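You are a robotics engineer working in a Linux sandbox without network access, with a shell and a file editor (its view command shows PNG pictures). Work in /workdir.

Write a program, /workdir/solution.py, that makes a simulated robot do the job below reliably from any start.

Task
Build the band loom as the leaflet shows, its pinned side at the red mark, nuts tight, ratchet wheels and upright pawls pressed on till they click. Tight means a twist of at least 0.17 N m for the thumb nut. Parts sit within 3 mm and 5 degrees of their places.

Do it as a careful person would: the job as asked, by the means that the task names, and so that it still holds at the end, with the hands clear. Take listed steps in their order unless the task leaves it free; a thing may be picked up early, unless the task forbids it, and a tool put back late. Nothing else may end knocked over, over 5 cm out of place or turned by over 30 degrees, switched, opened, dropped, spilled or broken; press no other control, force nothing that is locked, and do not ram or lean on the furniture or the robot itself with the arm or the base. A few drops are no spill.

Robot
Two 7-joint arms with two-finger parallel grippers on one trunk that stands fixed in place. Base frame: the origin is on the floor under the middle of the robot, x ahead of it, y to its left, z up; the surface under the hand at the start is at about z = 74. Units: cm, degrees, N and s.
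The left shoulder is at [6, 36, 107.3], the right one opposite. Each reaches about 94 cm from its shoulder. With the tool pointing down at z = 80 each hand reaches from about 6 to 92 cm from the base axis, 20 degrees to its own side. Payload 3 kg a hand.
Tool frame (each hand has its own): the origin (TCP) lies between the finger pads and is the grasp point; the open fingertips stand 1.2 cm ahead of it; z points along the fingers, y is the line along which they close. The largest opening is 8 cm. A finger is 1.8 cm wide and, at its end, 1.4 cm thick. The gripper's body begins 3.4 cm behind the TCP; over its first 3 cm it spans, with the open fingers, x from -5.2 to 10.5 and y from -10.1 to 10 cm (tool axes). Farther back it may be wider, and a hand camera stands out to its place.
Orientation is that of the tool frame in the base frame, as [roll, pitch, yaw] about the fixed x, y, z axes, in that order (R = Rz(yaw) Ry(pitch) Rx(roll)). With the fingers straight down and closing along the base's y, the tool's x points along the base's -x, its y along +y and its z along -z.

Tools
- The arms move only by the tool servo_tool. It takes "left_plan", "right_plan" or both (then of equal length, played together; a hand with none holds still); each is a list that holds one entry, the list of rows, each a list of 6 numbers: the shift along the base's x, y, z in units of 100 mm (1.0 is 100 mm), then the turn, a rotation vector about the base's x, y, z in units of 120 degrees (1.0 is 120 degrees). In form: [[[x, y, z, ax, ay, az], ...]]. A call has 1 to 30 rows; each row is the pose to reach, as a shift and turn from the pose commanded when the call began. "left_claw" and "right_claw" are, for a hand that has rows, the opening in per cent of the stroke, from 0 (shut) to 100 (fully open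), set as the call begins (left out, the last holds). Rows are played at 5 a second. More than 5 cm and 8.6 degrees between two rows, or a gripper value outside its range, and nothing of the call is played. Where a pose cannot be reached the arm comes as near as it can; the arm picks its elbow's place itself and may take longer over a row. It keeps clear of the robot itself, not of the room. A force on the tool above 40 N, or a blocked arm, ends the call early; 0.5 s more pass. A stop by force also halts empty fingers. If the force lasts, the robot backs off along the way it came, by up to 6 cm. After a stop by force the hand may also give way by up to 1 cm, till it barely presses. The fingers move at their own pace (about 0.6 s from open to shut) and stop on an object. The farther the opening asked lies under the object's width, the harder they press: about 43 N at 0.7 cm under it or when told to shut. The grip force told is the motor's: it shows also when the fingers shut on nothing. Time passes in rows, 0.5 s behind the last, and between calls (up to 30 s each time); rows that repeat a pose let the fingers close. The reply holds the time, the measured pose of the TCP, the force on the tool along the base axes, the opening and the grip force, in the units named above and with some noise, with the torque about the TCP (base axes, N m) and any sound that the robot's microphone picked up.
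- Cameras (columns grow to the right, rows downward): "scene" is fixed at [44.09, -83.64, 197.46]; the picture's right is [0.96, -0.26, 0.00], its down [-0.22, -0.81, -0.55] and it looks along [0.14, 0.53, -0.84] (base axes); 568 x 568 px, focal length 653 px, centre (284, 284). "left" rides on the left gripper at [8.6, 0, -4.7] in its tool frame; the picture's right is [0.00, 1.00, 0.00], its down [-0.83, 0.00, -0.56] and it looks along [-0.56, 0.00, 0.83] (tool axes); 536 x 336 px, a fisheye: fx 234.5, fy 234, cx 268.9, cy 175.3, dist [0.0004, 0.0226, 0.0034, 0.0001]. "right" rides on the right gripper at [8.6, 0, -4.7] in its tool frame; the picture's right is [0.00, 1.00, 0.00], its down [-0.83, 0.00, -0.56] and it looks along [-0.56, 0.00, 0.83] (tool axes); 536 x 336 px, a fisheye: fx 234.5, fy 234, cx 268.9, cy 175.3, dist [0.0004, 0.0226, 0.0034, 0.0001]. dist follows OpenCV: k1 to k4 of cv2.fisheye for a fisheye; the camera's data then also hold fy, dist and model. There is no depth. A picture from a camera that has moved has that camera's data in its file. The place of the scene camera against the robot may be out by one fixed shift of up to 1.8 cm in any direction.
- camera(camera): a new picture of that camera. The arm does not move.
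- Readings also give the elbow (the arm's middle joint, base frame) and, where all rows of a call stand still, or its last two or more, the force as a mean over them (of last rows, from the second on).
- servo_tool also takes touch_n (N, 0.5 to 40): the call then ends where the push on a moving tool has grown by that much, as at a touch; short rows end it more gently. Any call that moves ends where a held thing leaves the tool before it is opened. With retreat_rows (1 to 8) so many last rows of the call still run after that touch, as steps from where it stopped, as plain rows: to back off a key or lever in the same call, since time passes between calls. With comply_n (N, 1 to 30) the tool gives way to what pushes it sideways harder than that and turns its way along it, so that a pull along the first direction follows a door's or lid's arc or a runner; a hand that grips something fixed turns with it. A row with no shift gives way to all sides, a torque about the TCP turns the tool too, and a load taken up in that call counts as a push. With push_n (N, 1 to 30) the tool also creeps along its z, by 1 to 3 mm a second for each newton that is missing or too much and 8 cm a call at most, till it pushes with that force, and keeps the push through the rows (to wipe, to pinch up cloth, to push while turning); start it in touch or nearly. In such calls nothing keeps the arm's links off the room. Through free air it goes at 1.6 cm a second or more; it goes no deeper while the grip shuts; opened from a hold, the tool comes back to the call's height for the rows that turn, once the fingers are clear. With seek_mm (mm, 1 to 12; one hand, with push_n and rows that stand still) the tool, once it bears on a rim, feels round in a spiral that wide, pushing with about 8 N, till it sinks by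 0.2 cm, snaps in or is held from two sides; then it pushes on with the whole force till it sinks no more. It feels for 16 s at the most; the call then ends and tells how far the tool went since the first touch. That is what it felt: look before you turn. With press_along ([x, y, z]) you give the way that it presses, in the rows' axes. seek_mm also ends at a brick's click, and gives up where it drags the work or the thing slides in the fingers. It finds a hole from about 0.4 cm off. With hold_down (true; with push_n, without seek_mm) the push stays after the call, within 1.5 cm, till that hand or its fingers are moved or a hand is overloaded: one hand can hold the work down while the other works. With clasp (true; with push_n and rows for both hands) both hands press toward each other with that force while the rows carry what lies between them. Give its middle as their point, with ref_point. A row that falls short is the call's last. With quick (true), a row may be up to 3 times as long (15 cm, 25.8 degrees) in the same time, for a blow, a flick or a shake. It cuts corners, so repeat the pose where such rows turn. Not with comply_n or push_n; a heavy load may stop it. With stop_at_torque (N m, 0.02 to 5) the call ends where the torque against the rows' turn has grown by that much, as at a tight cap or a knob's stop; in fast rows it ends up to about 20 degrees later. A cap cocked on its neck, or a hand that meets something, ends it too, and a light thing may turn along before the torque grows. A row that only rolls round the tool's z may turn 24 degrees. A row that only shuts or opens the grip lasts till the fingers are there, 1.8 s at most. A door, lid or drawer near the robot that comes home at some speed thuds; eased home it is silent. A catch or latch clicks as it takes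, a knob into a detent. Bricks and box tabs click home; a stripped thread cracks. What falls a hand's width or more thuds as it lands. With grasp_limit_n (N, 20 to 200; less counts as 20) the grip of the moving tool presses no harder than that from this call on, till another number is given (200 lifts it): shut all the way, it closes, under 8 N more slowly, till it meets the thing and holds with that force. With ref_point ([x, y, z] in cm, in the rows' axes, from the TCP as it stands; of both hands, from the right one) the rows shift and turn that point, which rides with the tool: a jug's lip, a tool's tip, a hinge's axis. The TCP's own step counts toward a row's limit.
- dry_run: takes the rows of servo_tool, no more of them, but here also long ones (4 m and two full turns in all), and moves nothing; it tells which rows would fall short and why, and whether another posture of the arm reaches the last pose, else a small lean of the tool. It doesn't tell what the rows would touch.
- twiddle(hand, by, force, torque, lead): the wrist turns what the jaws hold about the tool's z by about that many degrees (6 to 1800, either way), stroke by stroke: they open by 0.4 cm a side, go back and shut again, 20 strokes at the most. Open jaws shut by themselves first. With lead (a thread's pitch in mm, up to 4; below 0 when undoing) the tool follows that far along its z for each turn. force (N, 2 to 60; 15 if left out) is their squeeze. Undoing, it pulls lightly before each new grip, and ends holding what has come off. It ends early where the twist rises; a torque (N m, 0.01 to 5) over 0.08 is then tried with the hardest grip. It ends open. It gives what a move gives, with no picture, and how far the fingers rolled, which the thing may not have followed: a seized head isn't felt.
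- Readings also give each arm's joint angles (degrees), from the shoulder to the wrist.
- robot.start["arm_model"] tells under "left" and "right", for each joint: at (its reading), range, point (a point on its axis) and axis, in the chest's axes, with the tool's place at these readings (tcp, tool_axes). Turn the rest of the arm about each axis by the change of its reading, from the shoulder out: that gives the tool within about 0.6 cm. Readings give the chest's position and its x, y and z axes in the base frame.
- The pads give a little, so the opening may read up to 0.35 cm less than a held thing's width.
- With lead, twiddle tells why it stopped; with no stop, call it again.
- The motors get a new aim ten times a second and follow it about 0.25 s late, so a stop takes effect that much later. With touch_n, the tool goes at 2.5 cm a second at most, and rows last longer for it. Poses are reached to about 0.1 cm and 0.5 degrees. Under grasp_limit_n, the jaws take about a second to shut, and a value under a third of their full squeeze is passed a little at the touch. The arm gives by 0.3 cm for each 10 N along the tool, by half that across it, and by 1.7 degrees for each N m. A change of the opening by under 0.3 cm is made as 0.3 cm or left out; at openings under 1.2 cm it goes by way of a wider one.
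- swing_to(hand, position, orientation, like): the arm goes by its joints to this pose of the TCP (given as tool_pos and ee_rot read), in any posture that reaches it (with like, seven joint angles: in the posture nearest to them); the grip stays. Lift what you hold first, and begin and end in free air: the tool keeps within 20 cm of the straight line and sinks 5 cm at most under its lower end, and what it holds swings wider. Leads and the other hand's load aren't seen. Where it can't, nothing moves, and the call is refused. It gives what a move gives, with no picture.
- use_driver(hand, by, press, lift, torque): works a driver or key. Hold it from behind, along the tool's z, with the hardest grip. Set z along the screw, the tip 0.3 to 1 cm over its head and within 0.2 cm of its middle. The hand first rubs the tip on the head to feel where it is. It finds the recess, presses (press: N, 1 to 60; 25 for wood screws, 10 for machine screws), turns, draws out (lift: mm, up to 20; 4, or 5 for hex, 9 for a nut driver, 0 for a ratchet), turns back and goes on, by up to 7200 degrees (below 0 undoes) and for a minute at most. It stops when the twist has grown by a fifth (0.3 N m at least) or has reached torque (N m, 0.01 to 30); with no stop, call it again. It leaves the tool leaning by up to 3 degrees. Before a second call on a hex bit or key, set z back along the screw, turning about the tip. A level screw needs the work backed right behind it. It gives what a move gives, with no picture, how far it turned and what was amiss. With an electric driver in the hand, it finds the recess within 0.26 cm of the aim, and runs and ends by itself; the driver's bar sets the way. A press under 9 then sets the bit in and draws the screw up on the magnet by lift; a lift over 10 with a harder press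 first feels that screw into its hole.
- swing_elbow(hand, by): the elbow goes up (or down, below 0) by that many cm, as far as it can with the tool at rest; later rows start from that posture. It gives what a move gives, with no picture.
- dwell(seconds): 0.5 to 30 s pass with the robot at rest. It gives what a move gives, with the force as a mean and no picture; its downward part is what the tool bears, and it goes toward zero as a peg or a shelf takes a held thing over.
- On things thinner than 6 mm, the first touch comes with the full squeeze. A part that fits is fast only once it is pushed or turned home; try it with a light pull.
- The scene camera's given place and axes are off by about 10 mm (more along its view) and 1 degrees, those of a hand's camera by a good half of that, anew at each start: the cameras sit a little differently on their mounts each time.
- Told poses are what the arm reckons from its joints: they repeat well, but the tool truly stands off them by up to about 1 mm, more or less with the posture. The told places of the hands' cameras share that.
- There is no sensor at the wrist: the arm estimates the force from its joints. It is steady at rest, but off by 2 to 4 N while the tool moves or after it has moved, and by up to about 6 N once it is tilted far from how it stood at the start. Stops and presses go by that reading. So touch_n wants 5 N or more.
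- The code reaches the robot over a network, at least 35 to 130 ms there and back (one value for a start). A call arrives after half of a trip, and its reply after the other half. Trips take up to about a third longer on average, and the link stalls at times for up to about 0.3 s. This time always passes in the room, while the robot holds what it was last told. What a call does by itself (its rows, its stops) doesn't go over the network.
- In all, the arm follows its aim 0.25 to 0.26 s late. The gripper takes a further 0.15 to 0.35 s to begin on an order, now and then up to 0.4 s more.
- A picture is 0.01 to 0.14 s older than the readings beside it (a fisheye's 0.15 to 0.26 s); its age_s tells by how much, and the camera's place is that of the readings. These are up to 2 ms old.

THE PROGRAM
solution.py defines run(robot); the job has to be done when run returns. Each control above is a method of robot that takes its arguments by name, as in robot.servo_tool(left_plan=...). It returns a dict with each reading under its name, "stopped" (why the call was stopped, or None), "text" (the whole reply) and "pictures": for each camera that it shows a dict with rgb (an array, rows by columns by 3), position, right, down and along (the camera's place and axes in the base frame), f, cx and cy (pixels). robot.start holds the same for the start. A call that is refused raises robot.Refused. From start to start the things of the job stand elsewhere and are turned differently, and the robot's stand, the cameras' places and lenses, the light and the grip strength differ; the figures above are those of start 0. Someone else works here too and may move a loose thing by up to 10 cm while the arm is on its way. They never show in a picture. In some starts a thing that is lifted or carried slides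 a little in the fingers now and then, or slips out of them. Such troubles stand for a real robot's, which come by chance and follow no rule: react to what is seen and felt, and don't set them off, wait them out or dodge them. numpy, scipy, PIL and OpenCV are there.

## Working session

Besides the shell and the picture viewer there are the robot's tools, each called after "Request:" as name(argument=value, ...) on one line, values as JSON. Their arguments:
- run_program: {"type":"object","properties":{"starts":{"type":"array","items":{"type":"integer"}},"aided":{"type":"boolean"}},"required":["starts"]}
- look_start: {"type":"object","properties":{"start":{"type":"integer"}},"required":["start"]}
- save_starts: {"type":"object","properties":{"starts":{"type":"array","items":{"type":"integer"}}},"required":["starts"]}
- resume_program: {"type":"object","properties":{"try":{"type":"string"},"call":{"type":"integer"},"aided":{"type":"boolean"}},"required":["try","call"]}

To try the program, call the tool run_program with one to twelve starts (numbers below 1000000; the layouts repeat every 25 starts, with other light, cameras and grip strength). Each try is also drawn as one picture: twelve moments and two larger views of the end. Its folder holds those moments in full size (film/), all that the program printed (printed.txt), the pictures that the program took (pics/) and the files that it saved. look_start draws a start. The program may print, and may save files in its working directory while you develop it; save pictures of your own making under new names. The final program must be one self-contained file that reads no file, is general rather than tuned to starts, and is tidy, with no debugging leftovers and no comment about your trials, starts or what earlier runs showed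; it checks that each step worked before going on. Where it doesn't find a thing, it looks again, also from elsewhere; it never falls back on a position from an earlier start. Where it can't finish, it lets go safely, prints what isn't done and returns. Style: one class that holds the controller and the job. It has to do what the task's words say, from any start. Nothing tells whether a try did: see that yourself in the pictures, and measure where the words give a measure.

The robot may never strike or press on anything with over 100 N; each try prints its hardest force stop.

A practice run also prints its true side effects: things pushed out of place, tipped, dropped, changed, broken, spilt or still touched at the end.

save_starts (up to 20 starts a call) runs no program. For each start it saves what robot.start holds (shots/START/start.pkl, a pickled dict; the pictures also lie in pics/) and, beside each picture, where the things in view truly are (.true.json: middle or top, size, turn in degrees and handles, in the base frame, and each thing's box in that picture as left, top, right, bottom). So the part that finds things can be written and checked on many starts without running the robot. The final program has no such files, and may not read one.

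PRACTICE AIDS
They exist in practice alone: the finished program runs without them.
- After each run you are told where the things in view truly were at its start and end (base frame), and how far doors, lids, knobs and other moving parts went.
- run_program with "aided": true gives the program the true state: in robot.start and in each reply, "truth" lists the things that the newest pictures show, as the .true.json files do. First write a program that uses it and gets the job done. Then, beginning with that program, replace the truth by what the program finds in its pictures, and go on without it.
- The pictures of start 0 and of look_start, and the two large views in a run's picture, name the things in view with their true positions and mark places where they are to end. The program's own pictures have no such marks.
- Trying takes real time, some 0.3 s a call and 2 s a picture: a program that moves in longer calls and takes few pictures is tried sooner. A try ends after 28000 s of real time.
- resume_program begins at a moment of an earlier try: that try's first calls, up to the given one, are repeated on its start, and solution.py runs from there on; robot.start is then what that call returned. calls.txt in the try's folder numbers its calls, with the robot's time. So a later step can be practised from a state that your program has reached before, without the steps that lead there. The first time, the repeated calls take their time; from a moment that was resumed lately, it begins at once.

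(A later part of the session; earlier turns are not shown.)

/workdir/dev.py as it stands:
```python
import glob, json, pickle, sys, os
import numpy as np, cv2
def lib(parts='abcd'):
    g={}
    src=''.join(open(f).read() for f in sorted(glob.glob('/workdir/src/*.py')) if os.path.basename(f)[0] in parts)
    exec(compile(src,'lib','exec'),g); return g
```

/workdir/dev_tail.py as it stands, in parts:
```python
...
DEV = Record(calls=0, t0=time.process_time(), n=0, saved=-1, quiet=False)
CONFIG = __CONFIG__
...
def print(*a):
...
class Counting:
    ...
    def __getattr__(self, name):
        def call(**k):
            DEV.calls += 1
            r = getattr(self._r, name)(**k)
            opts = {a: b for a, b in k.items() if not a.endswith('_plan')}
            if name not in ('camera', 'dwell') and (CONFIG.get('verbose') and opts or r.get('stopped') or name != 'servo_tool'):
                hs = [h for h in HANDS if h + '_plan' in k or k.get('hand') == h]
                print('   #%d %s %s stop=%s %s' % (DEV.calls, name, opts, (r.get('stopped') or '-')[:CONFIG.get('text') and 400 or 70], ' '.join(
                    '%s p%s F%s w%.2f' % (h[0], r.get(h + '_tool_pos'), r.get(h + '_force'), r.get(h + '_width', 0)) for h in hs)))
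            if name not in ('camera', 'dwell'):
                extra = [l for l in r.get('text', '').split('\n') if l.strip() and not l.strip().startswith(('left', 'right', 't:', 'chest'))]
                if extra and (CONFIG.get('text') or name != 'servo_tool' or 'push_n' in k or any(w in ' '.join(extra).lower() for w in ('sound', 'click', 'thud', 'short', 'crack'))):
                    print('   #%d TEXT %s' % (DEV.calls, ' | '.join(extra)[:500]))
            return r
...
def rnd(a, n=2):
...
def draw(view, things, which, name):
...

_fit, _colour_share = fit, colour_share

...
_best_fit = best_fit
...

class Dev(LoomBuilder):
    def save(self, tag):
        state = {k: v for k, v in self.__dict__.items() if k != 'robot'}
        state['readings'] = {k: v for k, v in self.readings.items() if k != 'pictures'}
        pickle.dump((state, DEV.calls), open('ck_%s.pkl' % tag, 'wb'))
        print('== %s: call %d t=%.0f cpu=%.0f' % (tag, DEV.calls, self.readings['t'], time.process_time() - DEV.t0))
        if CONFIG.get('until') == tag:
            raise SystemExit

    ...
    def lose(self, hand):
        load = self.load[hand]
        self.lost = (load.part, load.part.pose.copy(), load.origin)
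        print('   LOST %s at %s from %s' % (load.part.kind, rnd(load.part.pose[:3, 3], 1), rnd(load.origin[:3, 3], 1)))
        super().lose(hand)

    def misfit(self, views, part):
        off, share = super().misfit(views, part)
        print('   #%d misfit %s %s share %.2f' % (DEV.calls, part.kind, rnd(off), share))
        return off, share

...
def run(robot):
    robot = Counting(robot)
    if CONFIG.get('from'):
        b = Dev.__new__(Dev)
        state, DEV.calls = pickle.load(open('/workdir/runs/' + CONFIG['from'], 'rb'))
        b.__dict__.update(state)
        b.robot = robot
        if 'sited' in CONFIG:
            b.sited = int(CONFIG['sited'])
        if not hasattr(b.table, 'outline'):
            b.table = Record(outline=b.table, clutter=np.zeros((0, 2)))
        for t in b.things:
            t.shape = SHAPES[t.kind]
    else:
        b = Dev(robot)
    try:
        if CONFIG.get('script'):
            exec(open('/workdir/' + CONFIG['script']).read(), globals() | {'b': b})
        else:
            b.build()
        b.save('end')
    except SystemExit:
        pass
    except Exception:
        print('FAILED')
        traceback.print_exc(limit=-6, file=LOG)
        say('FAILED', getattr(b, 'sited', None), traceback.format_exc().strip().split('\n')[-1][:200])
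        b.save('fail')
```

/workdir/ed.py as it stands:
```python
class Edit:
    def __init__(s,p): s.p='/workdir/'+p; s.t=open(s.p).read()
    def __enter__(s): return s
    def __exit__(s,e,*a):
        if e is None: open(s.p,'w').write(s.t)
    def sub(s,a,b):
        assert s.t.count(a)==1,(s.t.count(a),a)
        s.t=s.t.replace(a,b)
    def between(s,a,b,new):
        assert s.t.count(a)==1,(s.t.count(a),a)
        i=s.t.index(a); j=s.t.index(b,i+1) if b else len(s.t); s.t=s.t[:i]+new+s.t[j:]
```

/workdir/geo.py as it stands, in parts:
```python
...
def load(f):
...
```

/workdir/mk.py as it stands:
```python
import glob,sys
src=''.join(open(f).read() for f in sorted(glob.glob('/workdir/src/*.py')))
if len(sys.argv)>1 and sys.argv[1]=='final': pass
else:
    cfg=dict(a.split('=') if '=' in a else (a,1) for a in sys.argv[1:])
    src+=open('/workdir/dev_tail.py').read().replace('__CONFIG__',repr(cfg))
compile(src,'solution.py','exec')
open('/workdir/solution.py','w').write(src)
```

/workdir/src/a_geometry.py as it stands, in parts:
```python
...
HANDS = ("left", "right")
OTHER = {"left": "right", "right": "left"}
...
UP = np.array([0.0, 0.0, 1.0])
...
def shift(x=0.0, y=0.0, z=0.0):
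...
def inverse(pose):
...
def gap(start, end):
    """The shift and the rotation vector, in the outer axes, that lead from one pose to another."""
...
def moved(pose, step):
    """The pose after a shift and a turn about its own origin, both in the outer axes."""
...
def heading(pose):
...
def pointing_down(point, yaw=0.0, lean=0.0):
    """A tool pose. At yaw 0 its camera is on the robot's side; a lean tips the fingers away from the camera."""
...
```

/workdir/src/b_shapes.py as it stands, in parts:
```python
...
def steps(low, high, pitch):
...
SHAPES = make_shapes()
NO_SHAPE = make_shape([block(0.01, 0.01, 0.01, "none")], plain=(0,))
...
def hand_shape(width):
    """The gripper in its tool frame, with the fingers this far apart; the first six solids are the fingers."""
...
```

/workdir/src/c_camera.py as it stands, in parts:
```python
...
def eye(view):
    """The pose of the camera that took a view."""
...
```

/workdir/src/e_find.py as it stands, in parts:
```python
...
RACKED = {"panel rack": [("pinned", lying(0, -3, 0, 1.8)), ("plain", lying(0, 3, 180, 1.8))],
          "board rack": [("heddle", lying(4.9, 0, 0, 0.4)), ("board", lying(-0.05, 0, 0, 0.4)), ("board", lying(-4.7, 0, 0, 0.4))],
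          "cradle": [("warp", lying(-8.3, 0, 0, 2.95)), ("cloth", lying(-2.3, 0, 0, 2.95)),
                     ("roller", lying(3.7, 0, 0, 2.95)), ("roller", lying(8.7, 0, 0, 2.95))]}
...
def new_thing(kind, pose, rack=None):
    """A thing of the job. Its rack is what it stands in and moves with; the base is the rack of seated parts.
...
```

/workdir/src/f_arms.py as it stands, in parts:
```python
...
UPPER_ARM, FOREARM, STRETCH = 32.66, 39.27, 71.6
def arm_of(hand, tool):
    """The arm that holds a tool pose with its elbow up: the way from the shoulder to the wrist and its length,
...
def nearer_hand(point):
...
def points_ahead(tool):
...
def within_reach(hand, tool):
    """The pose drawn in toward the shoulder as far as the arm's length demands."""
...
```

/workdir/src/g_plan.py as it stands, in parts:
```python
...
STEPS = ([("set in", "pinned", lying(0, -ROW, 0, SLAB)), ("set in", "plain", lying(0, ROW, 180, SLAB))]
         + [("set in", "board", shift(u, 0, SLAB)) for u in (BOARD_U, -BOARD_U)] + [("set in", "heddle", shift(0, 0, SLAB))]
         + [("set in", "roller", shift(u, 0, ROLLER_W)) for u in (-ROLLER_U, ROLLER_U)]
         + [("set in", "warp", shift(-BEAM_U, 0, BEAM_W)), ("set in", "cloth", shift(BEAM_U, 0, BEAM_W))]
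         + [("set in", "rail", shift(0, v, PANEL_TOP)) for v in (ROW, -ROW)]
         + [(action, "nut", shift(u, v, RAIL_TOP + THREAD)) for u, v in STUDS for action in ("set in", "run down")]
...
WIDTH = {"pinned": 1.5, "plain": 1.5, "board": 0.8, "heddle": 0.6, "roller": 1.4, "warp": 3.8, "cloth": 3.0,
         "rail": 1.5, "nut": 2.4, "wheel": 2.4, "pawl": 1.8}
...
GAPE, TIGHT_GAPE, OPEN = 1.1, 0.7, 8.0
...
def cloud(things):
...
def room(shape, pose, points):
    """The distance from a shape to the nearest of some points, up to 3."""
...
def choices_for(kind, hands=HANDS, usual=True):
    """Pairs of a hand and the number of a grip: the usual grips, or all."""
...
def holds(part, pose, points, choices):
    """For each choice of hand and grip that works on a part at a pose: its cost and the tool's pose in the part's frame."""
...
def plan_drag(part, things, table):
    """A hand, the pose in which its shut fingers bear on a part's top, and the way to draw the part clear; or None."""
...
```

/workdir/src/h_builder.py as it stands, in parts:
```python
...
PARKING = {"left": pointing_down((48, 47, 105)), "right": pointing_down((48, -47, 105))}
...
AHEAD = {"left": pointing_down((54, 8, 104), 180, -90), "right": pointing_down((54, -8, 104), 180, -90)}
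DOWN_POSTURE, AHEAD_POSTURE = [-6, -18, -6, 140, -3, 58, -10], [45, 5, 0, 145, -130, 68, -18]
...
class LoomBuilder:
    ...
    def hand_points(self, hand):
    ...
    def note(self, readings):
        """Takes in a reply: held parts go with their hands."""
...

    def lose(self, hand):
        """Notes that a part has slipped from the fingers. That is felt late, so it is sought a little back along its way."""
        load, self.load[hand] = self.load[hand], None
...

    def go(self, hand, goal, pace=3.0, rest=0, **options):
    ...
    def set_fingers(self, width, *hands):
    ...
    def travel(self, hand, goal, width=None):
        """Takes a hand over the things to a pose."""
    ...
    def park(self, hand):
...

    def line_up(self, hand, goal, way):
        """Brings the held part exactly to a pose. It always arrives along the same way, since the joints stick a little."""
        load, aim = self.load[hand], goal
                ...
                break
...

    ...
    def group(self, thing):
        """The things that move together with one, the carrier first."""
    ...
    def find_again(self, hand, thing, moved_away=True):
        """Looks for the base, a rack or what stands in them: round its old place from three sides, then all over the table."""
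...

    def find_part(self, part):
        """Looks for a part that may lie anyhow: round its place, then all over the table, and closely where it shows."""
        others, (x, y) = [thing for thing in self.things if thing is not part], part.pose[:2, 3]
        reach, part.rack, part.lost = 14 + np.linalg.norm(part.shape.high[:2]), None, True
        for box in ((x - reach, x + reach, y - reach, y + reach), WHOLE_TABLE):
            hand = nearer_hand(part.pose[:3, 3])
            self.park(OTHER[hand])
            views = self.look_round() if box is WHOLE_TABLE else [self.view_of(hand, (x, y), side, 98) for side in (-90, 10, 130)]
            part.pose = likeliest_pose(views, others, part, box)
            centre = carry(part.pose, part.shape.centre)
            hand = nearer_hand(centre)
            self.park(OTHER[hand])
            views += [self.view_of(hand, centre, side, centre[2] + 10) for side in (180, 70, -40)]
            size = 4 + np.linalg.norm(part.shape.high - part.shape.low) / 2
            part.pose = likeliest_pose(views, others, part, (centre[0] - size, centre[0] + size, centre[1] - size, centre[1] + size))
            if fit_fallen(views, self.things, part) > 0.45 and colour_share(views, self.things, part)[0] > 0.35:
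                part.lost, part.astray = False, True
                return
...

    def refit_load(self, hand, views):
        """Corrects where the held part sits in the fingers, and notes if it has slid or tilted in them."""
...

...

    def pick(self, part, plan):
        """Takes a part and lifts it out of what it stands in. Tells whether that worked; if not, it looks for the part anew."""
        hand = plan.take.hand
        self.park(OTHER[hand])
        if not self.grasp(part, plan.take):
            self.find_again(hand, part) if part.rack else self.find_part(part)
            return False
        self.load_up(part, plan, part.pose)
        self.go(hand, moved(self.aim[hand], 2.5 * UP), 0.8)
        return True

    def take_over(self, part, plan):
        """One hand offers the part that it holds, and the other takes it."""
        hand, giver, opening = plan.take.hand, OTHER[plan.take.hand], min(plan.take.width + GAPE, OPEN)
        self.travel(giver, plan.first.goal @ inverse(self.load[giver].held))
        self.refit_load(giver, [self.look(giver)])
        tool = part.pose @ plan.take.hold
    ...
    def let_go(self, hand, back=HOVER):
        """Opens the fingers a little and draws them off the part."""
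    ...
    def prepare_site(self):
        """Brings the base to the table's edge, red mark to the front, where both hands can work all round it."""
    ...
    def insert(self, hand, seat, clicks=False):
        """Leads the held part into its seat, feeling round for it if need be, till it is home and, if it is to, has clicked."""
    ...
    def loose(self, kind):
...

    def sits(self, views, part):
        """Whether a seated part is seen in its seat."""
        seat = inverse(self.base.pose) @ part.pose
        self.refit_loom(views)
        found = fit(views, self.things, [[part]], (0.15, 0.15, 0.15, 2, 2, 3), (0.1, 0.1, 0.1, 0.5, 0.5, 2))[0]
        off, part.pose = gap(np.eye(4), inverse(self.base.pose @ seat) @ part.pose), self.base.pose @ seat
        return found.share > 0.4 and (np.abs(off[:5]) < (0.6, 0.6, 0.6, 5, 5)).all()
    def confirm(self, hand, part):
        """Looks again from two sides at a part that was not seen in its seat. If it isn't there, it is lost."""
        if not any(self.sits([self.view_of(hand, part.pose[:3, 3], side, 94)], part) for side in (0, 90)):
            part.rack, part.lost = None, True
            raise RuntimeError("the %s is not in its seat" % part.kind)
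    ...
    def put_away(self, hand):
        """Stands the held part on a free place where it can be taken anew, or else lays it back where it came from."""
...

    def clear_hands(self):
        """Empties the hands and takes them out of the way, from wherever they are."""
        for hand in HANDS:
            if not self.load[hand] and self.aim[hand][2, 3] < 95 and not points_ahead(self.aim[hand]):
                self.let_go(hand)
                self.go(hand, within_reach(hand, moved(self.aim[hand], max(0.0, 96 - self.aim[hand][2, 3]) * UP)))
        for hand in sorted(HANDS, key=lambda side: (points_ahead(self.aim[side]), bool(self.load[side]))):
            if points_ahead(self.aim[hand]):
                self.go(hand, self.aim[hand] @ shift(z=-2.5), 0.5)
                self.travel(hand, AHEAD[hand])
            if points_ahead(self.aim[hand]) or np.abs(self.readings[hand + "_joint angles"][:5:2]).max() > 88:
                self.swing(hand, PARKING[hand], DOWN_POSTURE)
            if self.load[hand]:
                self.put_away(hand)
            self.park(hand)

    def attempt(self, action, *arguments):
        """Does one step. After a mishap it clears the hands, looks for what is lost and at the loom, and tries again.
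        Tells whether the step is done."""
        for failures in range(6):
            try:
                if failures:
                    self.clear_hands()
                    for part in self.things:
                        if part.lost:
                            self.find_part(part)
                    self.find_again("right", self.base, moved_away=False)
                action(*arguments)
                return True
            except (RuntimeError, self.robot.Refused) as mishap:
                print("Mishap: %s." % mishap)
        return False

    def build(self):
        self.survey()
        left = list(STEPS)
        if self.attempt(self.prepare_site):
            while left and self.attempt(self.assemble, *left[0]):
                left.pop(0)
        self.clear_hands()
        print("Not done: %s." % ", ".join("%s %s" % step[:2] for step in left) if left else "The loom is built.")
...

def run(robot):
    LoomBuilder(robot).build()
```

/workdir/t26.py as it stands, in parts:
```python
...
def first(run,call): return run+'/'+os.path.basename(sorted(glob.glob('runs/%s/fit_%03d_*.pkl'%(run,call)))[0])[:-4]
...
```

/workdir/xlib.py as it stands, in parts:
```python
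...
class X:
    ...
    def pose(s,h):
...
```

```bash
cd /workdir && cat > /tmp/e.py <<'EOF'
import sys; sys.path.insert(0,'/workdir')
from ed import Edit
with Edit('src/h_builder.py') as e:
    e.sub('''            self.find_again(hand, part) if part.rack else self.find_part(part)
''','''            if part.rack:
                self.find_again(hand, part)
            else:
                self.find_part(part)
''')
    e.between('''    def clear_hands(self):''','''def run(robot):''','''    def clear_hands(self):
        """Empties the hands and takes them out of the way, from wherever they are."""
        for hand in sorted(HANDS, key=lambda side: not points_ahead(self.aim[side])):
            if points_ahead(self.aim[hand]):
                self.go(hand, self.aim[hand] @ shift(z=-2.5), 0.5)
            elif not self.load[hand] and self.aim[hand][2, 3] < 95:
                self.let_go(hand)
                self.go(hand, within_reach(hand, moved(self.aim[hand], max(0.0, 96 - self.aim[hand][2, 3]) * UP)))
        for hand in sorted(HANDS, key=lambda side: (points_ahead(self.aim[side]), bool(self.load[side]))):
            if points_ahead(self.aim[hand]):
                self.travel(hand, AHEAD[hand])
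            if points_ahead(self.aim[hand]) or np.abs(self.readings[hand + "_joint angles"][:5:2]).max() > 88:
                self.swing(hand, PARKING[hand], DOWN_POSTURE)
            if self.load[hand]:
                self.put_away(hand)
            self.park(hand)

    def recover(self):
        """After a mishap: clears the hands, looks for what is lost and looks at the loom."""
        self.clear_hands()
        for part in self.things:
            if part.lost:
                self.find_part(part)
        self.find_again("right", self.base, moved_away=False)

    def succeeds(self, action, *arguments):
        try:
            action(*arguments)
        except (RuntimeError, self.robot.Refused) as mishap:
            print("Mishap: %s." % mishap)
            return False
        return True

    def attempt(self, *task):
        """Does one task, trying again after mishaps. Tells whether it is done."""
        return self.succeeds(*task) or any(self.succeeds(self.recover) and self.succeeds(*task) for _ in range(5))

    def assemble(self, action, kind, seat):
        """Does one of the leaflet's steps. If an earlier attempt has left a part in the seat, that is only checked."""
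        work = {"set in": self.set_in, "run down": self.run_down, "tighten": self.tighten, "press on": self.press_on}[action]
        seated = [thing for thing in self.group(self.base) if thing.kind == kind and np.allclose(thing.pose, self.base.pose @ seat, atol=0.01)]
        if seated and action in ("set in", "press on"):
            self.confirm(nearer_hand(seated[0].pose[:3, 3]), seated[0])
        else:
            work(kind, seat)

    def build(self):
        left = list(STEPS)
        if self.succeeds(self.survey) and self.attempt(self.prepare_site):
            while left and self.attempt(self.assemble, *left[0]):
                left.pop(0)
        if not any(self.succeeds(self.clear_hands) for _ in range(2)):
            self.set_fingers(OPEN, *(hand for hand in HANDS if not self.load[hand]))
        print("Not done: %s." % ", ".join("%s %s" % step[:2] for step in left) if left else "The loom is built.")


''')
    e.sub('''        if not any(self.succeeds(self.clear_hands) for _ in range(2)):
            self.set_fingers(OPEN, *(hand for hand in HANDS if not self.load[hand]))
''','''        if not self.succeeds(self.clear_hands):
            self.succeeds(self.clear_hands)
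''')
    e.sub('''        """Looks again from two sides at a part that was not seen in its seat. If it isn't there, it is lost."""
''','''        """Looks again from two sides at a part that was not seen in its seat. If it isn't there, it is lost."""
        self.park(OTHER[hand])
''')
with Edit('dev_tail.py') as e:
    e.sub("('sound', 'click', 'thud', 'short', 'crack')","('sound', 'click', 'snap', 'heard', 'thud', 'short', 'crack')")
    e.between('_fit, _colour_share = fit, colour_share','class Dev(LoomBuilder):','''_fit, _colour_share, _best_fit, _fit_fallen = fit, colour_share, best_fit, fit_fallen


def name_of(g):
    return getattr(g[0], 'kind', None) or '(%s)' % g[1].kind


def slim(views):
    return [Record(**{k: x for k, x in v.__dict__.items() if k not in ('image', 'shades', 'tints')},
                   shades=[Record(pose=s.pose, shape=s.shape) for s in v.shades]) for v in views]


def fit(views, things, groups, spread, rough=None, mounts=()):
    before = [g[0].pose.copy() for g in groups]
    if len(views) < 5 and CONFIG.get('save') and DEV.saved != DEV.calls:
        DEV.saved = DEV.calls
        pickle.dump((slim(views), things, groups, spread, rough), open('fit_%03d_%d.pkl' % (DEV.calls, DEV.n), 'wb'))
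    out = _fit(views, things, groups, spread, rough, mounts)
    if len(views) < 5 and not DEV.quiet:
        for g, b, o in zip(groups, before, out):
            print('   #%d fit%d %s share %.2f n%.0f step %s' % (DEV.calls, DEV.n, name_of(g), o.share, o.support, rnd(gap(np.eye(4), inverse(b) @ g[0].pose))))
        if CONFIG.get('save'):
            for i, v in enumerate(views):
                draw(v, things, [t for g in groups for t in g if t.shape is not NO_SHAPE], 'fit_%03d_%d_%d.jpg' % (DEV.calls, DEV.n, i))
        DEV.n += 1
    return out


def best_fit(views, things, group, starts, spread, rough):
    DEV.quiet, before = True, group[0].pose.copy()
    o = _best_fit(views, things, group, starts, spread, rough)
    DEV.quiet, g = False, group
    print('   #%d best%d of %d %s share %.2f n%.0f step %s' % (DEV.calls, DEV.n, len(starts), name_of(g), o.share, o.support, rnd(gap(np.eye(4), inverse(before) @ g[0].pose))))
    if CONFIG.get('save') and len(views) < 5:
        for i, v in enumerate(views):
            draw(v, things, [t for t in g if t.shape is not NO_SHAPE], 'fit_%03d_%d_%d.jpg' % (DEV.calls, DEV.n, i))
    DEV.n += 1
    return o


def pose_text(pose):
    return '%s rpy %s' % (rnd(pose[:3, 3]), rnd(Rotation.from_matrix(pose[:3, :3]).as_euler('xyz', degrees=True), 1))


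def fit_fallen(views, things, part):
    pickle.dump((slim(views), things, part), open('fallen_%03d.pkl' % DEV.calls, 'wb'))
    DEV.quiet, before = True, part.pose.copy()
    share = _fit_fallen(views, things, part)
    DEV.quiet = False
    print('   #%d fallen %s share %.2f from %s to %s' % (DEV.calls, part.kind, share, pose_text(before), pose_text(part.pose)))
    for i, v in enumerate(views[-3:]):
        draw(v, things, [part], 'fallen_%03d_%d.jpg' % (DEV.calls, i))
    return share


def colour_share(views, things, thing):
    out = _colour_share(views, things, thing)
    if not DEV.quiet:
        print('   #%d colour %s %.2f n%d' % (DEV.calls, thing.kind, *out))
    return out


''')
    e.between('    def clear_hands(self):','    def lose(self, hand):','''    def find_part(self, part):
        print('   FIND PART', part.kind, pose_text(part.pose))
        super().find_part(part)

    def take_over(self, part, plan):
        print('   TAKE OVER', part.kind, pose_text(plan.first.goal))
        super().take_over(part, plan)

    def drag(self, part):
        print('   DRAG', part.kind)
        super().drag(part)

    def recover(self):
        self.save('rec%d' % DEV.calls)
        super().recover()

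''')
    e.sub("        self.lost = (load.part, load.part.pose.copy(), load.origin)\n","")
    e.between('    def misfit(self, views, part):','    def refit_load(self','''    def sits(self, views, part):
        ok = super().sits(views, part)
        print('   #%d sits %s %s' % (DEV.calls, part.kind, ok))
        return ok

''')
    e.between('    def pick(self, part, plan):','    def line_up(self','''    def pick(self, part, plan):
        t = part.pose @ plan.take.hold
        print('   pick %s %s at %s z%s w%.1f cost %.1f -> %s' % (part.kind, plan.take.hand, rnd(t[:3, 3], 1), rnd(t[:3, 2]), plan.take.width, plan.take.cost, rnd(plan.goal[:3, 3], 1)))
        return super().pick(part, plan)

    def close_on(self, part, take):
        ok = super().close_on(part, take)
        print('   #%d closed %s w%.2f' % (DEV.calls, ok, self.width(take.hand)))
        return ok

    def leave_seated(self, hand, seat, *a):
        p = self.load[hand].part
        print('   seated %s off %s' % (p.kind, rnd(gap(np.eye(4), inverse(self.base.pose @ seat) @ p.pose))))
        return super().leave_seated(hand, seat, *a)

''')
    e.sub('''            t.shape = SHAPES[t.kind]
''','''            t.shape = SHAPES[t.kind]
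            t.lost, t.astray = getattr(t, 'lost', False), getattr(t, 'astray', False)
        b.clicked = False
''')
EOF
python3 /tmp/e.py && cat > fake.py <<'EOF'
"""Offline check of the planning: a builder whose arms follow at once and whose eyes agree."""
import dev,pickle,sys,time,traceback,re
G=dev.lib('abcdefgh'); globals().update(G)
SC=pickle.load(open('scenes25.pkl','rb'))
G['fit']=lambda *a,**k:[Record(share=1)]
class Refused(Exception): pass
class Fake(LoomBuilder):
    Refused=Refused
    def __init__(self,sc):
        self.robot=self; self.aim={'left':pointing_down((72,44,105),-180,-18),'right':pointing_down((72,-18,105),180,-18)}
        self.load=dict.fromkeys(HANDS); self.w=dict.fromkeys(HANDS,8.0); self.txt=''; self.target=0.6; self.clicked=False
        self.things=[]; rack=None; self.reply()
        for k,p in sc['things']:
            t=new_thing(k,p.copy(),rack if k in('pinned','plain','heddle','board','warp','cloth','roller') else None); self.things.append(t)
            if k in RACKED: rack=t
        self.base,self.table=self.things[0],Record(outline=sc['hull'],clutter=sc['clutter'])
    def reply(self,stopped=None):
        self.note({'stopped':stopped,'text':'heard: snap','left_joint angles':[0]*7,'right_joint angles':[0]*7}); return self.readings
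    def tool(self,h): return self.aim[h]
    def width(self,h): return self.w[h]
    def survey(self): pass
    def look(self,h): return None
    def refit(self,v,t): self.target=WIDTH.get(t.kind,0.6); return True
    def close_on(self,part,take): self.target=take.width; return super().close_on(part,take)
    def refit_load(self,h,v): pass
    def sits(self,*a): return True
    def refit_loom(self,*a): pass
    def find_part(self,part): part.lost=False; part.astray=True; part.rack=None
    def twiddle(self,**k): return self.reply('torque asked')
    def swing(self,h,goal,posture): self.aim[h]=goal; self.reply()
    def play(self,paths,rest=0,**o):
        for h,path in paths.items():
            last=self.aim[h]
            for p in path:
                g=gap(last,p); roll=np.linalg.norm(np.cross(g[3:],p[:3,2]))<0.5
                if np.linalg.norm(g[:3])>5 or np.linalg.norm(g[3:])>(24 if roll else 8.6): self.txt+=' BIGSTEP'
                if p[2,2]<-.5 and arm_of(h,p).length>STRETCH+.6: self.txt+=' FAR'
                if not points_ahead(p) and not points_ahead(last) and abs(arm_of(h,p).spin-arm_of(h,last).spin)>90: self.txt+=' WRAP'
                if len(paths)==1:
                    r=room(hand_shape(round(self.w[h],1)),p,self.hand_points(OTHER[h]))
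                    if r<0.1: self.txt+=' HANDS'
                last=p
            self.aim[h]=path[-1]
            if h+'_claw' in o: self.w[h]=o[h+'_claw']/12.5 or self.target
        self.reply(); return True
    def pick(self,part,plan):
        z=(part.pose@plan.take.hold)[:3,2]
        self.txt+=' %s:%s%.0f'%(part.kind[:3],plan.take.hand[0].upper(),np.degrees(np.arccos(min(1,-z[2]))))
        return super().pick(part,plan)
    def take_over(self,part,plan): self.txt+='=PASS'; super().take_over(part,plan)
    def drag(self,part):
        plan=plan_drag(part,self.things,self.table); self.txt+=' DRAG'; super().drag(part); part.pose=moved(part.pose,plan[2])
    def set_down(self,h,g): self.txt+='>(%.0f,%.0f)'%tuple(g[:2,3]); super().set_down(h,g)
    def slide_base(self,path):
        super().slide_base(path); self.txt+=' slide(%.0f,%.0f,%.0f)'%(*self.base.pose[:2,3],heading(self.base.pose))
def tidy(t): return re.sub(r'( (FAR|HANDS|WRAP|BIGSTEP))\1+',r'\1+',t)
if __name__=='__main__':
  for s in [int(a) for a in sys.argv[1:]] or sorted(SC):
    b=Fake(SC[s]); t0=time.time()
    try:
        b.prepare_site()
        for st in STEPS: b.assemble(*st)
    except Exception as e:
        b.txt+=' FAIL '+repr(e)
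        if not isinstance(e,RuntimeError): traceback.print_exc(limit=-3)
    print(s,'%.0fs'%(time.time()-t0),tidy(b.txt),flush=True)
EOF
python3 mk.py && (OMP_NUM_THREADS=1 timeout 560 python3 fake.py 0 9 & OMP_NUM_THREADS=1 timeout 560 python3 fake.py 23 10; wait)
```

```text
0 32s  rai:L0>(72,60) rai:L0>(75,54) nut:R0>(57,-42) slide(60,-10,-90) pin:L0 pla:L0 boa:L33>(78,-6) boa:R0 boa:L33 WRAP>(78,-6) WRAP boa:R0 hed:L0 rol:R0 rol:R0 war:R0 clo:R0 rai:L0 rai:L0 nut:R0 nut:R0 nut:R0 nut:R0 whe:R18 whe:R18 paw:L0 paw:L0
23 41s  rai:L0>(78,69) rai:L0>(78,60) slide(65,4,-90) pin:L0 pla:L0 boa:L35>(81,18) boa:L0 boa:L35 WRAP>(81,15) WRAP boa:L0 hed:L0 DRAG FAIL RuntimeError('the roller is out of reach')
9 49s  rai:L0>(78,69) rai:R0>(78,-48) nut:R0>(63,-57) slide(65,5,-90) pin:L0 pla:L0 boa:L33>(63,30) boa:L0 boa:L35>(81,15) boa:L0 hed:L0 DRAG FAIL RuntimeError('the roller is out of reach')
10 43s  rai:L0>(78,60) rai:L0>(81,54) nut:R0>(69,-60) slide(65,-9,-90) pin:L0 pla:L14 boa:L35>(60,18) boa:R0 boa:L35>(60,15) WRAP boa:L0 hed:L0 rol:R0 rol:R0 war:R0 clo:R0 rai:L0 rai:L0 nut:R0 nut:R0 nut:R0 nut:R0 whe:R10 whe:R25>(63,18) whe:L0 paw:L0 paw:L0
```

```bash
cd /workdir && cat > t34.py <<'EOF'
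import sys; sys.argv=sys.argv[:1]+sys.argv[1:]
from fake import *
import fake
for s in (9,23):
    b=Fake(SC[s]); b.prepare_site()
    for st in STEPS[:5]: b.assemble(*st)
    print(s,'base',b.base.pose[:3,3],heading(b.base.pose))
    for t in b.things:
        if t.rack is not b.base: print('  ',t.kind,np.round(t.pose[:3,3],1),round(heading(t.pose)))
    pickle.dump(([(t.kind,t.pose,None if t.rack is None else [i for i,x in enumerate(b.things) if x is t.rack][0]) for t in b.things],b.aim),open('f%d.pkl'%s,'wb'))
    for part in b.loose('roller'):
        points=cloud([t for t in b.things if t is not part])
        tk=holds(part,part.pose,points,choices_for('roller'))
        tk2=holds(part,part.pose,points,choices_for('roller',usual=False))
        lv=holds(part,b.base.pose@STEPS[5][2],points,choices_for('roller'))
        print(len(tk),len(tk2),len(lv),{k[0] for k in tk2},{k[0] for k in lv})
        for k,v in tk2.items(): print('   ',k,round(v.cost,1),np.round((part.pose@v.hold)[:3,2],2),np.round((part.pose@v.hold)[:3,3],1))
EOF
python3 t34.py
```

```text
9 base [64.8         4.55702918 74.        ] -90.0
   base [64.8  4.6 74. ] -90
   panel rack [78.5 29.1 73.9] 178
   board rack [79.4 50.4 74. ] -102
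   cradle [ 74.  -25.7  73.9] -91
   warp [ 74.1 -17.4  76.8] -90
   cloth [ 74.1 -23.5  76.8] -90
   roller [ 74.  -29.5  76.9] -91
   roller [ 74.1 -34.5  76.9] -90
   rail [78. 69. 74.] 0
   wheel [ 87.8 -36.9  74. ] -2
   pawl [64.8 51.4 74. ] -81
   rail [ 78. -48.  74.] 0
   wheel [ 88.4 -19.8  74. ] -1
   pawl [65.3 42.9 74. ] 163
   nut [ 61.7 -41.2  74. ] 1
   nut [ 63.4 -21.1  74. ] 0
   nut [ 61. -28.  74.] 0
   nut [ 63. -57.  74.] 0
30 46 6 {'right'} {'left'}
    ('right', 0) 0.6 [ 0. -0. -1.] [ 74.  -29.5  77.6]
    ('right', 1) 1.1 [ 0.17 -0.   -0.98] [ 74.  -29.5  77.6]
    ('right', 2) 1.1 [-0.17  0.   -0.98] [ 74.  -29.5  77.6]
    ('right', 3) 1.6 [-0.34  0.   -0.94] [ 74.  -29.5  77.6]
    ('right', 4) 2.0 [ 0.5  -0.01 -0.87] [ 74.  -29.5  77.6]
    ('right', 5) 0.6 [ 0. -0. -1.] [ 74.  -29.5  77.6]
    ('right', 6) 1.1 [ 0.17 -0.   -0.98] [ 74.  -29.5  77.6]
    ('right', 7) 1.1 [-0.17  0.   -0.98] [ 74.  -29.5  77.6]
    ('right', 8) 1.6 [-0.34  0.   -0.94] [ 74.  -29.5  77.6]
    ('right', 9) 2.0 [ 0.5  -0.01 -0.87] [ 74.  -29.5  77.6]
    ('right', 10) 0.9 [ 0. -0. -1.] [ 75.2 -29.5  77.6]
    ('right', 11) 1.4 [ 0.17 -0.   -0.98] [ 75.2 -29.5  77.6]
    ('right', 12) 1.4 [-0.17  0.   -0.98] [ 75.2 -29.5  77.6]
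    ('right', 13) 1.9 [-0.34  0.   -0.94] [ 75.2 -29.5  77.6]
    ('right', 14) 2.3 [ 0.5  -0.01 -0.87] [ 72.8 -29.5  77.6]
    ('right', 15) 0.9 [ 0. -0. -1.] [ 72.8 -29.5  77.6]
    ('right', 16) 1.4 [ 0.17 -0.   -0.98] [ 72.8 -29.5  77.6]
    ('right', 17) 1.4 [-0.17  0.   -0.98] [ 72.8 -29.5  77.6]
    ('right', 18) 1.9 [-0.34  0.   -0.94] [ 72.8 -29.5  77.6]
    ('right', 19) 2.3 [ 0.5  -0.01 -0.87] [ 75.2 -29.5  77.6]
    ('right', 20) 0.9 [ 0. -0. -1.] [ 72.8 -29.5  77.6]
    ('right', 21) 1.4 [ 0.17 -0.   -0.98] [ 72.8 -29.5  77.6]
    ('right', 22) 1.4 [-0.17  0.   -0.98] [ 72.8 -29.5  77.6]
    ('right', 23) 1.9 [-0.34  0.   -0.94] [ 72.8 -29.5  77.6]
    ('right', 24) 2.3 [ 0.5  -0.01 -0.87] [ 75.2 -29.5  77.6]
    ('right', 25) 0.9 [ 0. -0. -1.] [ 75.2 -29.5  77.6]
    ('right', 26) 1.4 [ 0.17 -0.   -0.98] [ 75.2 -29.5  77.6]
    ('right', 27) 1.4 [-0.17  0.   -0.98] [ 75.2 -29.5  77.6]
    ('right', 28) 1.9 [-0.34  0.   -0.94] [ 75.2 -29.5  77.6]
    ('right', 29) 2.3 [ 0.5  -0.01 -0.87] [ 72.8 -29.5  77.6]
    ('right', 42) 5.4 [ 0.74 -0.01 -0.67] [ 71.4 -29.4  77.8]
    ('right', 49) 5.4 [ 0.74 -0.01 -0.67] [ 71.4 -29.4  77.8]
    ('right', 64) 5.3 [ 0.67 -0.01 -0.74] [ 76.3 -29.5  77.9]
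    ('right', 72) 2.9 [ 0. -0. -1.] [ 74.  -29.5  77.6]
    ('right', 73) 3.6 [ 0.24 -0.   -0.97] [ 73.8 -29.5  77.7]
    ('right', 74) 3.6 [-0.24  0.   -0.97] [ 74.2 -29.5  77.7]
    ('right', 75) 4.9 [ 0.46  0.18 -0.87] [ 73.5 -29.7  77.8]
    ('right', 76) 4.2 [ 0.45 -0.01 -0.89] [ 73.5 -29.5  77.8]
    ('right', 78) 5.1 [ 0.67 -0.01 -0.74] [ 73.1 -29.5  77.9]
    ('right', 79) 2.9 [ 0. -0. -1.] [ 74.  -29.5  77.6]
    ('right', 80) 3.6 [ 0.24 -0.   -0.97] [ 73.8 -29.5  77.7]
    ('right', 81) 3.6 [-0.24  0.   -0.97] [ 74.2 -29.5  77.7]
    ('right', 82) 4.9 [ 0.46  0.18 -0.87] [ 73.5 -29.7  77.8]
    ('right', 83) 4.2 [ 0.45 -0.01 -0.89] [ 73.5 -29.5  77.8]
    ('right', 85) 5.1 [ 0.67 -0.01 -0.74] [ 73.1 -29.5  77.9]
    ('right', 99) 5.3 [ 0.67 -0.01 -0.74] [ 76.3 -29.5  77.9]
30 48 6 {'right'} {'left'}
    ('right', 0) 0.6 [ 0. -0. -1.] [ 74.1 -34.5  77.6]
    ('right', 1) 1.1 [ 0.17 -0.   -0.98] [ 74.1 -34.5  77.6]
    ('right', 2) 1.1 [-0.17  0.   -0.98] [ 74.1 -34.5  77.6]
    ('right', 3) 1.6 [-0.34  0.   -0.94] [ 74.1 -34.5  77.6]
    ('right', 4) 2.0 [ 0.5  -0.   -0.87] [ 74.1 -34.5  77.6]
    ('right', 5) 0.6 [ 0. -0. -1.] [ 74.1 -34.5  77.6]
    ('right', 6) 1.1 [ 0.17 -0.   -0.98] [ 74.1 -34.5  77.6]
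    ('right', 7) 1.1 [-0.17  0.   -0.98] [ 74.1 -34.5  77.6]
    ('right', 8) 1.6 [-0.34  0.   -0.94] [ 74.1 -34.5  77.6]
    ('right', 9) 2.0 [ 0.5  -0.   -0.87] [ 74.1 -34.5  77.6]
    ('right', 10) 0.9 [ 0. -0. -1.] [ 75.3 -34.5  77.6]
    ('right', 11) 1.4 [ 0.17 -0.   -0.98] [ 75.3 -34.5  77.6]
    ('right', 12) 1.4 [-0.17  0.   -0.98] [ 75.3 -34.5  77.6]
    ('right', 13) 1.9 [-0.34  0.   -0.94] [ 75.3 -34.5  77.6]
    ('right', 14) 2.4 [ 0.5  -0.   -0.87] [ 72.9 -34.5  77.6]
    ('right', 15) 0.9 [ 0. -0. -1.] [ 72.9 -34.5  77.6]
    ('right', 16) 1.4 [ 0.17 -0.   -0.98] [ 72.9 -34.5  77.6]
    ('right', 17) 1.4 [-0.17  0.   -0.98] [ 72.9 -34.5  77.6]
    ('right', 18) 1.9 [-0.34  0.   -0.94] [ 72.9 -34.5  77.6]
    ('right', 19) 2.3 [ 0.5  -0.   -0.87] [ 75.3 -34.5  77.6]
    ('right', 20) 0.9 [ 0. -0. -1.] [ 72.9 -34.5  77.6]
    ('right', 21) 1.4 [ 0.17 -0.   -0.98] [ 72.9 -34.5  77.6]
    ('right', 22) 1.4 [-0.17  0.   -0.98] [ 72.9 -34.5  77.6]
    ('right', 23) 1.9 [-0.34  0.   -0.94] [ 72.9 -34.5  77.6]
    ('right', 24) 2.3 [ 0.5  -0.   -0.87] [ 75.3 -34.5  77.6]
    ('right', 25) 0.9 [ 0. -0. -1.] [ 75.3 -34.5  77.6]
    ('right', 26) 1.4 [ 0.17 -0.   -0.98] [ 75.3 -34.5  77.6]
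    ('right', 27) 1.4 [-0.17  0.   -0.98] [ 75.3 -34.5  77.6]
    ('right', 28) 1.9 [-0.34  0.   -0.94] [ 75.3 -34.5  77.6]
    ('right', 29) 2.4 [ 0.5  -0.   -0.87] [ 72.9 -34.5  77.6]
    ('right', 42) 5.3 [ 0.74 -0.01 -0.67] [ 71.5 -34.5  77.8]
    ('right', 49) 5.3 [ 0.74 -0.01 -0.67] [ 71.5 -34.5  77.8]
    ('right', 62) 6.3 [-0.45  0.47 -0.76] [ 71.4 -35.   77.7]
    ('right', 64) 5.4 [ 0.67 -0.01 -0.74] [ 76.4 -34.5  77.9]
    ('right', 72) 2.9 [ 0. -0. -1.] [ 74.1 -34.5  77.6]
    ('right', 73) 3.6 [ 0.24 -0.   -0.97] [ 73.8 -34.5  77.8]
    ('right', 74) 3.6 [-0.24  0.   -0.97] [ 74.3 -34.5  77.8]
    ('right', 75) 4.5 [ 0.45 -0.   -0.89] [ 73.6 -34.5  77.9]
    ('right', 76) 4.3 [ 0.45 -0.   -0.89] [ 73.6 -34.5  77.9]
    ('right', 78) 5.1 [ 0.67 -0.01 -0.74] [ 73.2 -34.5  77.9]
    ('right', 79) 2.9 [ 0. -0. -1.] [ 74.1 -34.5  77.6]
    ('right', 80) 3.6 [ 0.24 -0.   -0.97] [ 73.8 -34.5  77.8]
    ('right', 81) 3.6 [-0.24  0.   -0.97] [ 74.3 -34.5  77.8]
    ('right', 82) 4.5 [ 0.45 -0.   -0.89] [ 73.6 -34.5  77.9]
    ('right', 83) 4.3 [ 0.45 -0.   -0.89] [ 73.6 -34.5  77.9]
    ('right', 85) 5.1 [ 0.67 -0.01 -0.74] [ 73.2 -34.5  77.9]
    ('right', 97) 6.3 [-0.45  0.47 -0.76] [ 71.4 -35.   77.7]
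    ('right', 99) 5.4 [ 0.67 -0.01 -0.74] [ 76.4 -34.5  77.9]
23 base [64.8         3.94112074 74.        ] -90.0
   base [64.8  3.9 74. ] -90
   panel rack [71.4 31.4 74. ] -3
   board rack [83.2 47.2 73.9] -79
   cradle [ 73.  -25.5  74. ] -86
   warp [ 72.4 -17.3  76.9] -85
   cloth [ 72.8 -23.3  76.9] -86
   roller [ 73.3 -29.2  76.9] -86
   roller [ 73.6 -34.2  76.9] -85
   rail [78. 69. 74.] 0
   wheel [ 85.3 -19.9  74. ] 7
   pawl [68.3 53.7 74. ] -125
   rail [78. 60. 74.] 0
   wheel [ 87.8 -33.   74. ] -3
   pawl [65.2 44.  74. ] -33
   nut [ 64.9 -43.3  74. ] 0
   nut [ 62.3 -17.7  74. ] -1
   nut [ 76.4 -42.8  74. ] 0
   nut [ 61.3 -25.1  74. ] 0
30 46 6 {'right'} {'left'}
    ('right', 0) 0.6 [ 0. -0. -1.] [ 73.3 -29.2  77.7]
    ('right', 1) 1.1 [ 0.17  0.01 -0.98] [ 73.3 -29.2  77.7]
    ('right', 2) 1.1 [-0.17 -0.01 -0.98] [ 73.3 -29.2  77.7]
    ('right', 3) 1.6 [-0.34 -0.03 -0.94] [ 73.3 -29.2  77.7]
    ('right', 4) 2.1 [ 0.5   0.04 -0.87] [ 73.3 -29.2  77.7]
    ('right', 5) 0.6 [ 0. -0. -1.] [ 73.3 -29.2  77.7]
    ('right', 6) 1.1 [ 0.17  0.01 -0.98] [ 73.3 -29.2  77.7]
    ('right', 7) 1.1 [-0.17 -0.01 -0.98] [ 73.3 -29.2  77.7]
    ('right', 8) 1.6 [-0.34 -0.03 -0.94] [ 73.3 -29.2  77.7]
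    ('right', 9) 2.1 [ 0.5   0.04 -0.87] [ 73.3 -29.2  77.7]
    ('right', 10) 0.9 [ 0. -0. -1.] [ 74.5 -29.2  77.7]
    ('right', 11) 1.4 [ 0.17  0.01 -0.98] [ 74.5 -29.2  77.7]
    ('right', 12) 1.4 [-0.17 -0.01 -0.98] [ 74.5 -29.2  77.7]
    ('right', 13) 1.9 [-0.34 -0.03 -0.94] [ 74.5 -29.2  77.7]
    ('right', 14) 2.4 [ 0.5   0.04 -0.87] [ 72.1 -29.3  77.7]
    ('right', 15) 0.9 [ 0. -0. -1.] [ 72.1 -29.3  77.7]
    ('right', 16) 1.4 [ 0.17  0.01 -0.98] [ 72.1 -29.3  77.7]
    ('right', 17) 1.4 [-0.17 -0.01 -0.98] [ 72.1 -29.3  77.7]
    ('right', 18) 1.9 [-0.34 -0.03 -0.94] [ 72.1 -29.3  77.7]
    ('right', 19) 2.3 [ 0.5   0.04 -0.87] [ 74.5 -29.2  77.7]
    ('right', 20) 0.9 [ 0. -0. -1.] [ 72.1 -29.3  77.7]
    ('right', 21) 1.4 [ 0.17  0.01 -0.98] [ 72.1 -29.3  77.7]
    ('right', 22) 1.4 [-0.17 -0.01 -0.98] [ 72.1 -29.3  77.7]
    ('right', 23) 1.9 [-0.34 -0.03 -0.94] [ 72.1 -29.3  77.7]
    ('right', 24) 2.3 [ 0.5   0.04 -0.87] [ 74.5 -29.2  77.7]
    ('right', 25) 0.9 [ 0. -0. -1.] [ 74.5 -29.2  77.7]
    ('right', 26) 1.4 [ 0.17  0.01 -0.98] [ 74.5 -29.2  77.7]
    ('right', 27) 1.4 [-0.17 -0.01 -0.98] [ 74.5 -29.2  77.7]
    ('right', 28) 1.9 [-0.34 -0.03 -0.94] [ 74.5 -29.2  77.7]
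    ('right', 29) 2.4 [ 0.5   0.04 -0.87] [ 72.1 -29.3  77.7]
    ('right', 42) 5.4 [ 0.74  0.06 -0.67] [ 70.7 -29.4  77.8]
    ('right', 49) 5.4 [ 0.74  0.06 -0.67] [ 70.7 -29.4  77.8]
    ('right', 64) 5.4 [ 0.67  0.05 -0.74] [ 75.6 -29.1  77.9]
    ('right', 72) 2.9 [ 0. -0. -1.] [ 73.3 -29.2  77.6]
    ('right', 73) 3.6 [ 0.24  0.02 -0.97] [ 73.1 -29.3  77.8]
    ('right', 74) 3.6 [-0.24 -0.02 -0.97] [ 73.5 -29.2  77.8]
    ('right', 75) 4.5 [ 0.45  0.03 -0.89] [ 72.8 -29.3  77.9]
    ('right', 76) 4.3 [ 0.45  0.03 -0.89] [ 72.8 -29.3  77.9]
    ('right', 78) 5.1 [ 0.67  0.05 -0.74] [ 72.4 -29.3  77.9]
    ('right', 79) 2.9 [ 0. -0. -1.] [ 73.3 -29.2  77.6]
    ('right', 80) 3.6 [ 0.24  0.02 -0.97] [ 73.1 -29.3  77.8]
    ('right', 81) 3.6 [-0.24 -0.02 -0.97] [ 73.5 -29.2  77.8]
    ('right', 82) 4.5 [ 0.45  0.03 -0.89] [ 72.8 -29.3  77.9]
    ('right', 83) 4.3 [ 0.45  0.03 -0.89] [ 72.8 -29.3  77.9]
    ('right', 85) 5.1 [ 0.67  0.05 -0.74] [ 72.4 -29.3  77.9]
    ('right', 99) 5.4 [ 0.67  0.05 -0.74] [ 75.6 -29.1  77.9]
30 46 6 {'right'} {'left'}
    ('right', 0) 0.6 [ 0. -0. -1.] [ 73.6 -34.2  77.7]
    ('right', 1) 1.1 [ 0.17  0.01 -0.98] [ 73.6 -34.2  77.7]
    ('right', 2) 1.1 [-0.17 -0.02 -0.98] [ 73.6 -34.2  77.7]
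    ('right', 3) 1.6 [-0.34 -0.03 -0.94] [ 73.6 -34.2  77.7]
    ('right', 4) 2.1 [ 0.5   0.04 -0.87] [ 73.6 -34.2  77.7]
    ('right', 5) 0.6 [ 0. -0. -1.] [ 73.6 -34.2  77.7]
    ('right', 6) 1.1 [ 0.17  0.01 -0.98] [ 73.6 -34.2  77.7]
    ('right', 7) 1.1 [-0.17 -0.02 -0.98] [ 73.6 -34.2  77.7]
    ('right', 8) 1.6 [-0.34 -0.03 -0.94] [ 73.6 -34.2  77.7]
    ('right', 9) 2.1 [ 0.5   0.04 -0.87] [ 73.6 -34.2  77.7]
    ('right', 10) 0.9 [ 0. -0. -1.] [ 74.8 -34.1  77.7]
    ('right', 11) 1.4 [ 0.17  0.01 -0.98] [ 74.8 -34.1  77.7]
    ('right', 12) 1.4 [-0.17 -0.02 -0.98] [ 74.8 -34.1  77.7]
    ('right', 13) 1.9 [-0.34 -0.03 -0.94] [ 74.8 -34.1  77.7]
    ('right', 14) 2.4 [ 0.5   0.04 -0.87] [ 72.4 -34.3  77.7]
    ('right', 15) 0.9 [ 0. -0. -1.] [ 72.4 -34.3  77.7]
    ('right', 16) 1.4 [ 0.17  0.01 -0.98] [ 72.4 -34.3  77.7]
    ('right', 17) 1.4 [-0.17 -0.02 -0.98] [ 72.4 -34.3  77.7]
    ('right', 18) 1.9 [-0.34 -0.03 -0.94] [ 72.4 -34.3  77.7]
    ('right', 19) 2.4 [ 0.5   0.04 -0.87] [ 74.8 -34.1  77.7]
    ('right', 20) 0.9 [ 0. -0. -1.] [ 72.4 -34.3  77.7]
    ('right', 21) 1.4 [ 0.17  0.01 -0.98] [ 72.4 -34.3  77.7]
    ('right', 22) 1.4 [-0.17 -0.02 -0.98] [ 72.4 -34.3  77.7]
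    ('right', 23) 1.9 [-0.34 -0.03 -0.94] [ 72.4 -34.3  77.7]
    ('right', 24) 2.4 [ 0.5   0.04 -0.87] [ 74.8 -34.1  77.7]
    ('right', 25) 0.9 [ 0. -0. -1.] [ 74.8 -34.1  77.7]
    ('right', 26) 1.4 [ 0.17  0.01 -0.98] [ 74.8 -34.1  77.7]
    ('right', 27) 1.4 [-0.17 -0.02 -0.98] [ 74.8 -34.1  77.7]
    ('right', 28) 1.9 [-0.34 -0.03 -0.94] [ 74.8 -34.1  77.7]
    ('right', 29) 2.4 [ 0.5   0.04 -0.87] [ 72.4 -34.3  77.7]
    ('right', 42) 5.5 [ 0.74  0.06 -0.67] [ 71.1 -34.4  77.8]
    ('right', 49) 5.5 [ 0.74  0.06 -0.67] [ 71.1 -34.4  77.8]
    ('right', 64) 5.4 [ 0.67  0.05 -0.74] [ 75.9 -34.   77.9]
    ('right', 72) 2.9 [ 0. -0. -1.] [ 73.6 -34.2  77.6]
    ('right', 73) 3.6 [ 0.24  0.02 -0.97] [ 73.4 -34.3  77.8]
    ('right', 74) 3.6 [-0.24 -0.02 -0.97] [ 73.9 -34.2  77.8]
    ('right', 75) 4.5 [ 0.45  0.04 -0.89] [ 73.1 -34.3  77.9]
    ('right', 76) 4.3 [ 0.45  0.04 -0.89] [ 73.1 -34.3  77.9]
    ('right', 78) 5.1 [ 0.67  0.05 -0.74] [ 72.7 -34.3  77.9]
    ('right', 79) 2.9 [ 0. -0. -1.] [ 73.6 -34.2  77.6]
    ('right', 80) 3.6 [ 0.24  0.02 -0.97] [ 73.4 -34.3  77.8]
    ('right', 81) 3.6 [-0.24 -0.02 -0.97] [ 73.9 -34.2  77.8]
    ('right', 82) 4.5 [ 0.45  0.04 -0.89] [ 73.1 -34.3  77.9]
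    ('right', 83) 4.3 [ 0.45  0.04 -0.89] [ 73.1 -34.3  77.9]
    ('right', 85) 5.1 [ 0.67  0.05 -0.74] [ 72.7 -34.3  77.9]
    ('right', 99) 5.4 [ 0.67  0.05 -0.74] [ 75.9 -34.   77.9]
```

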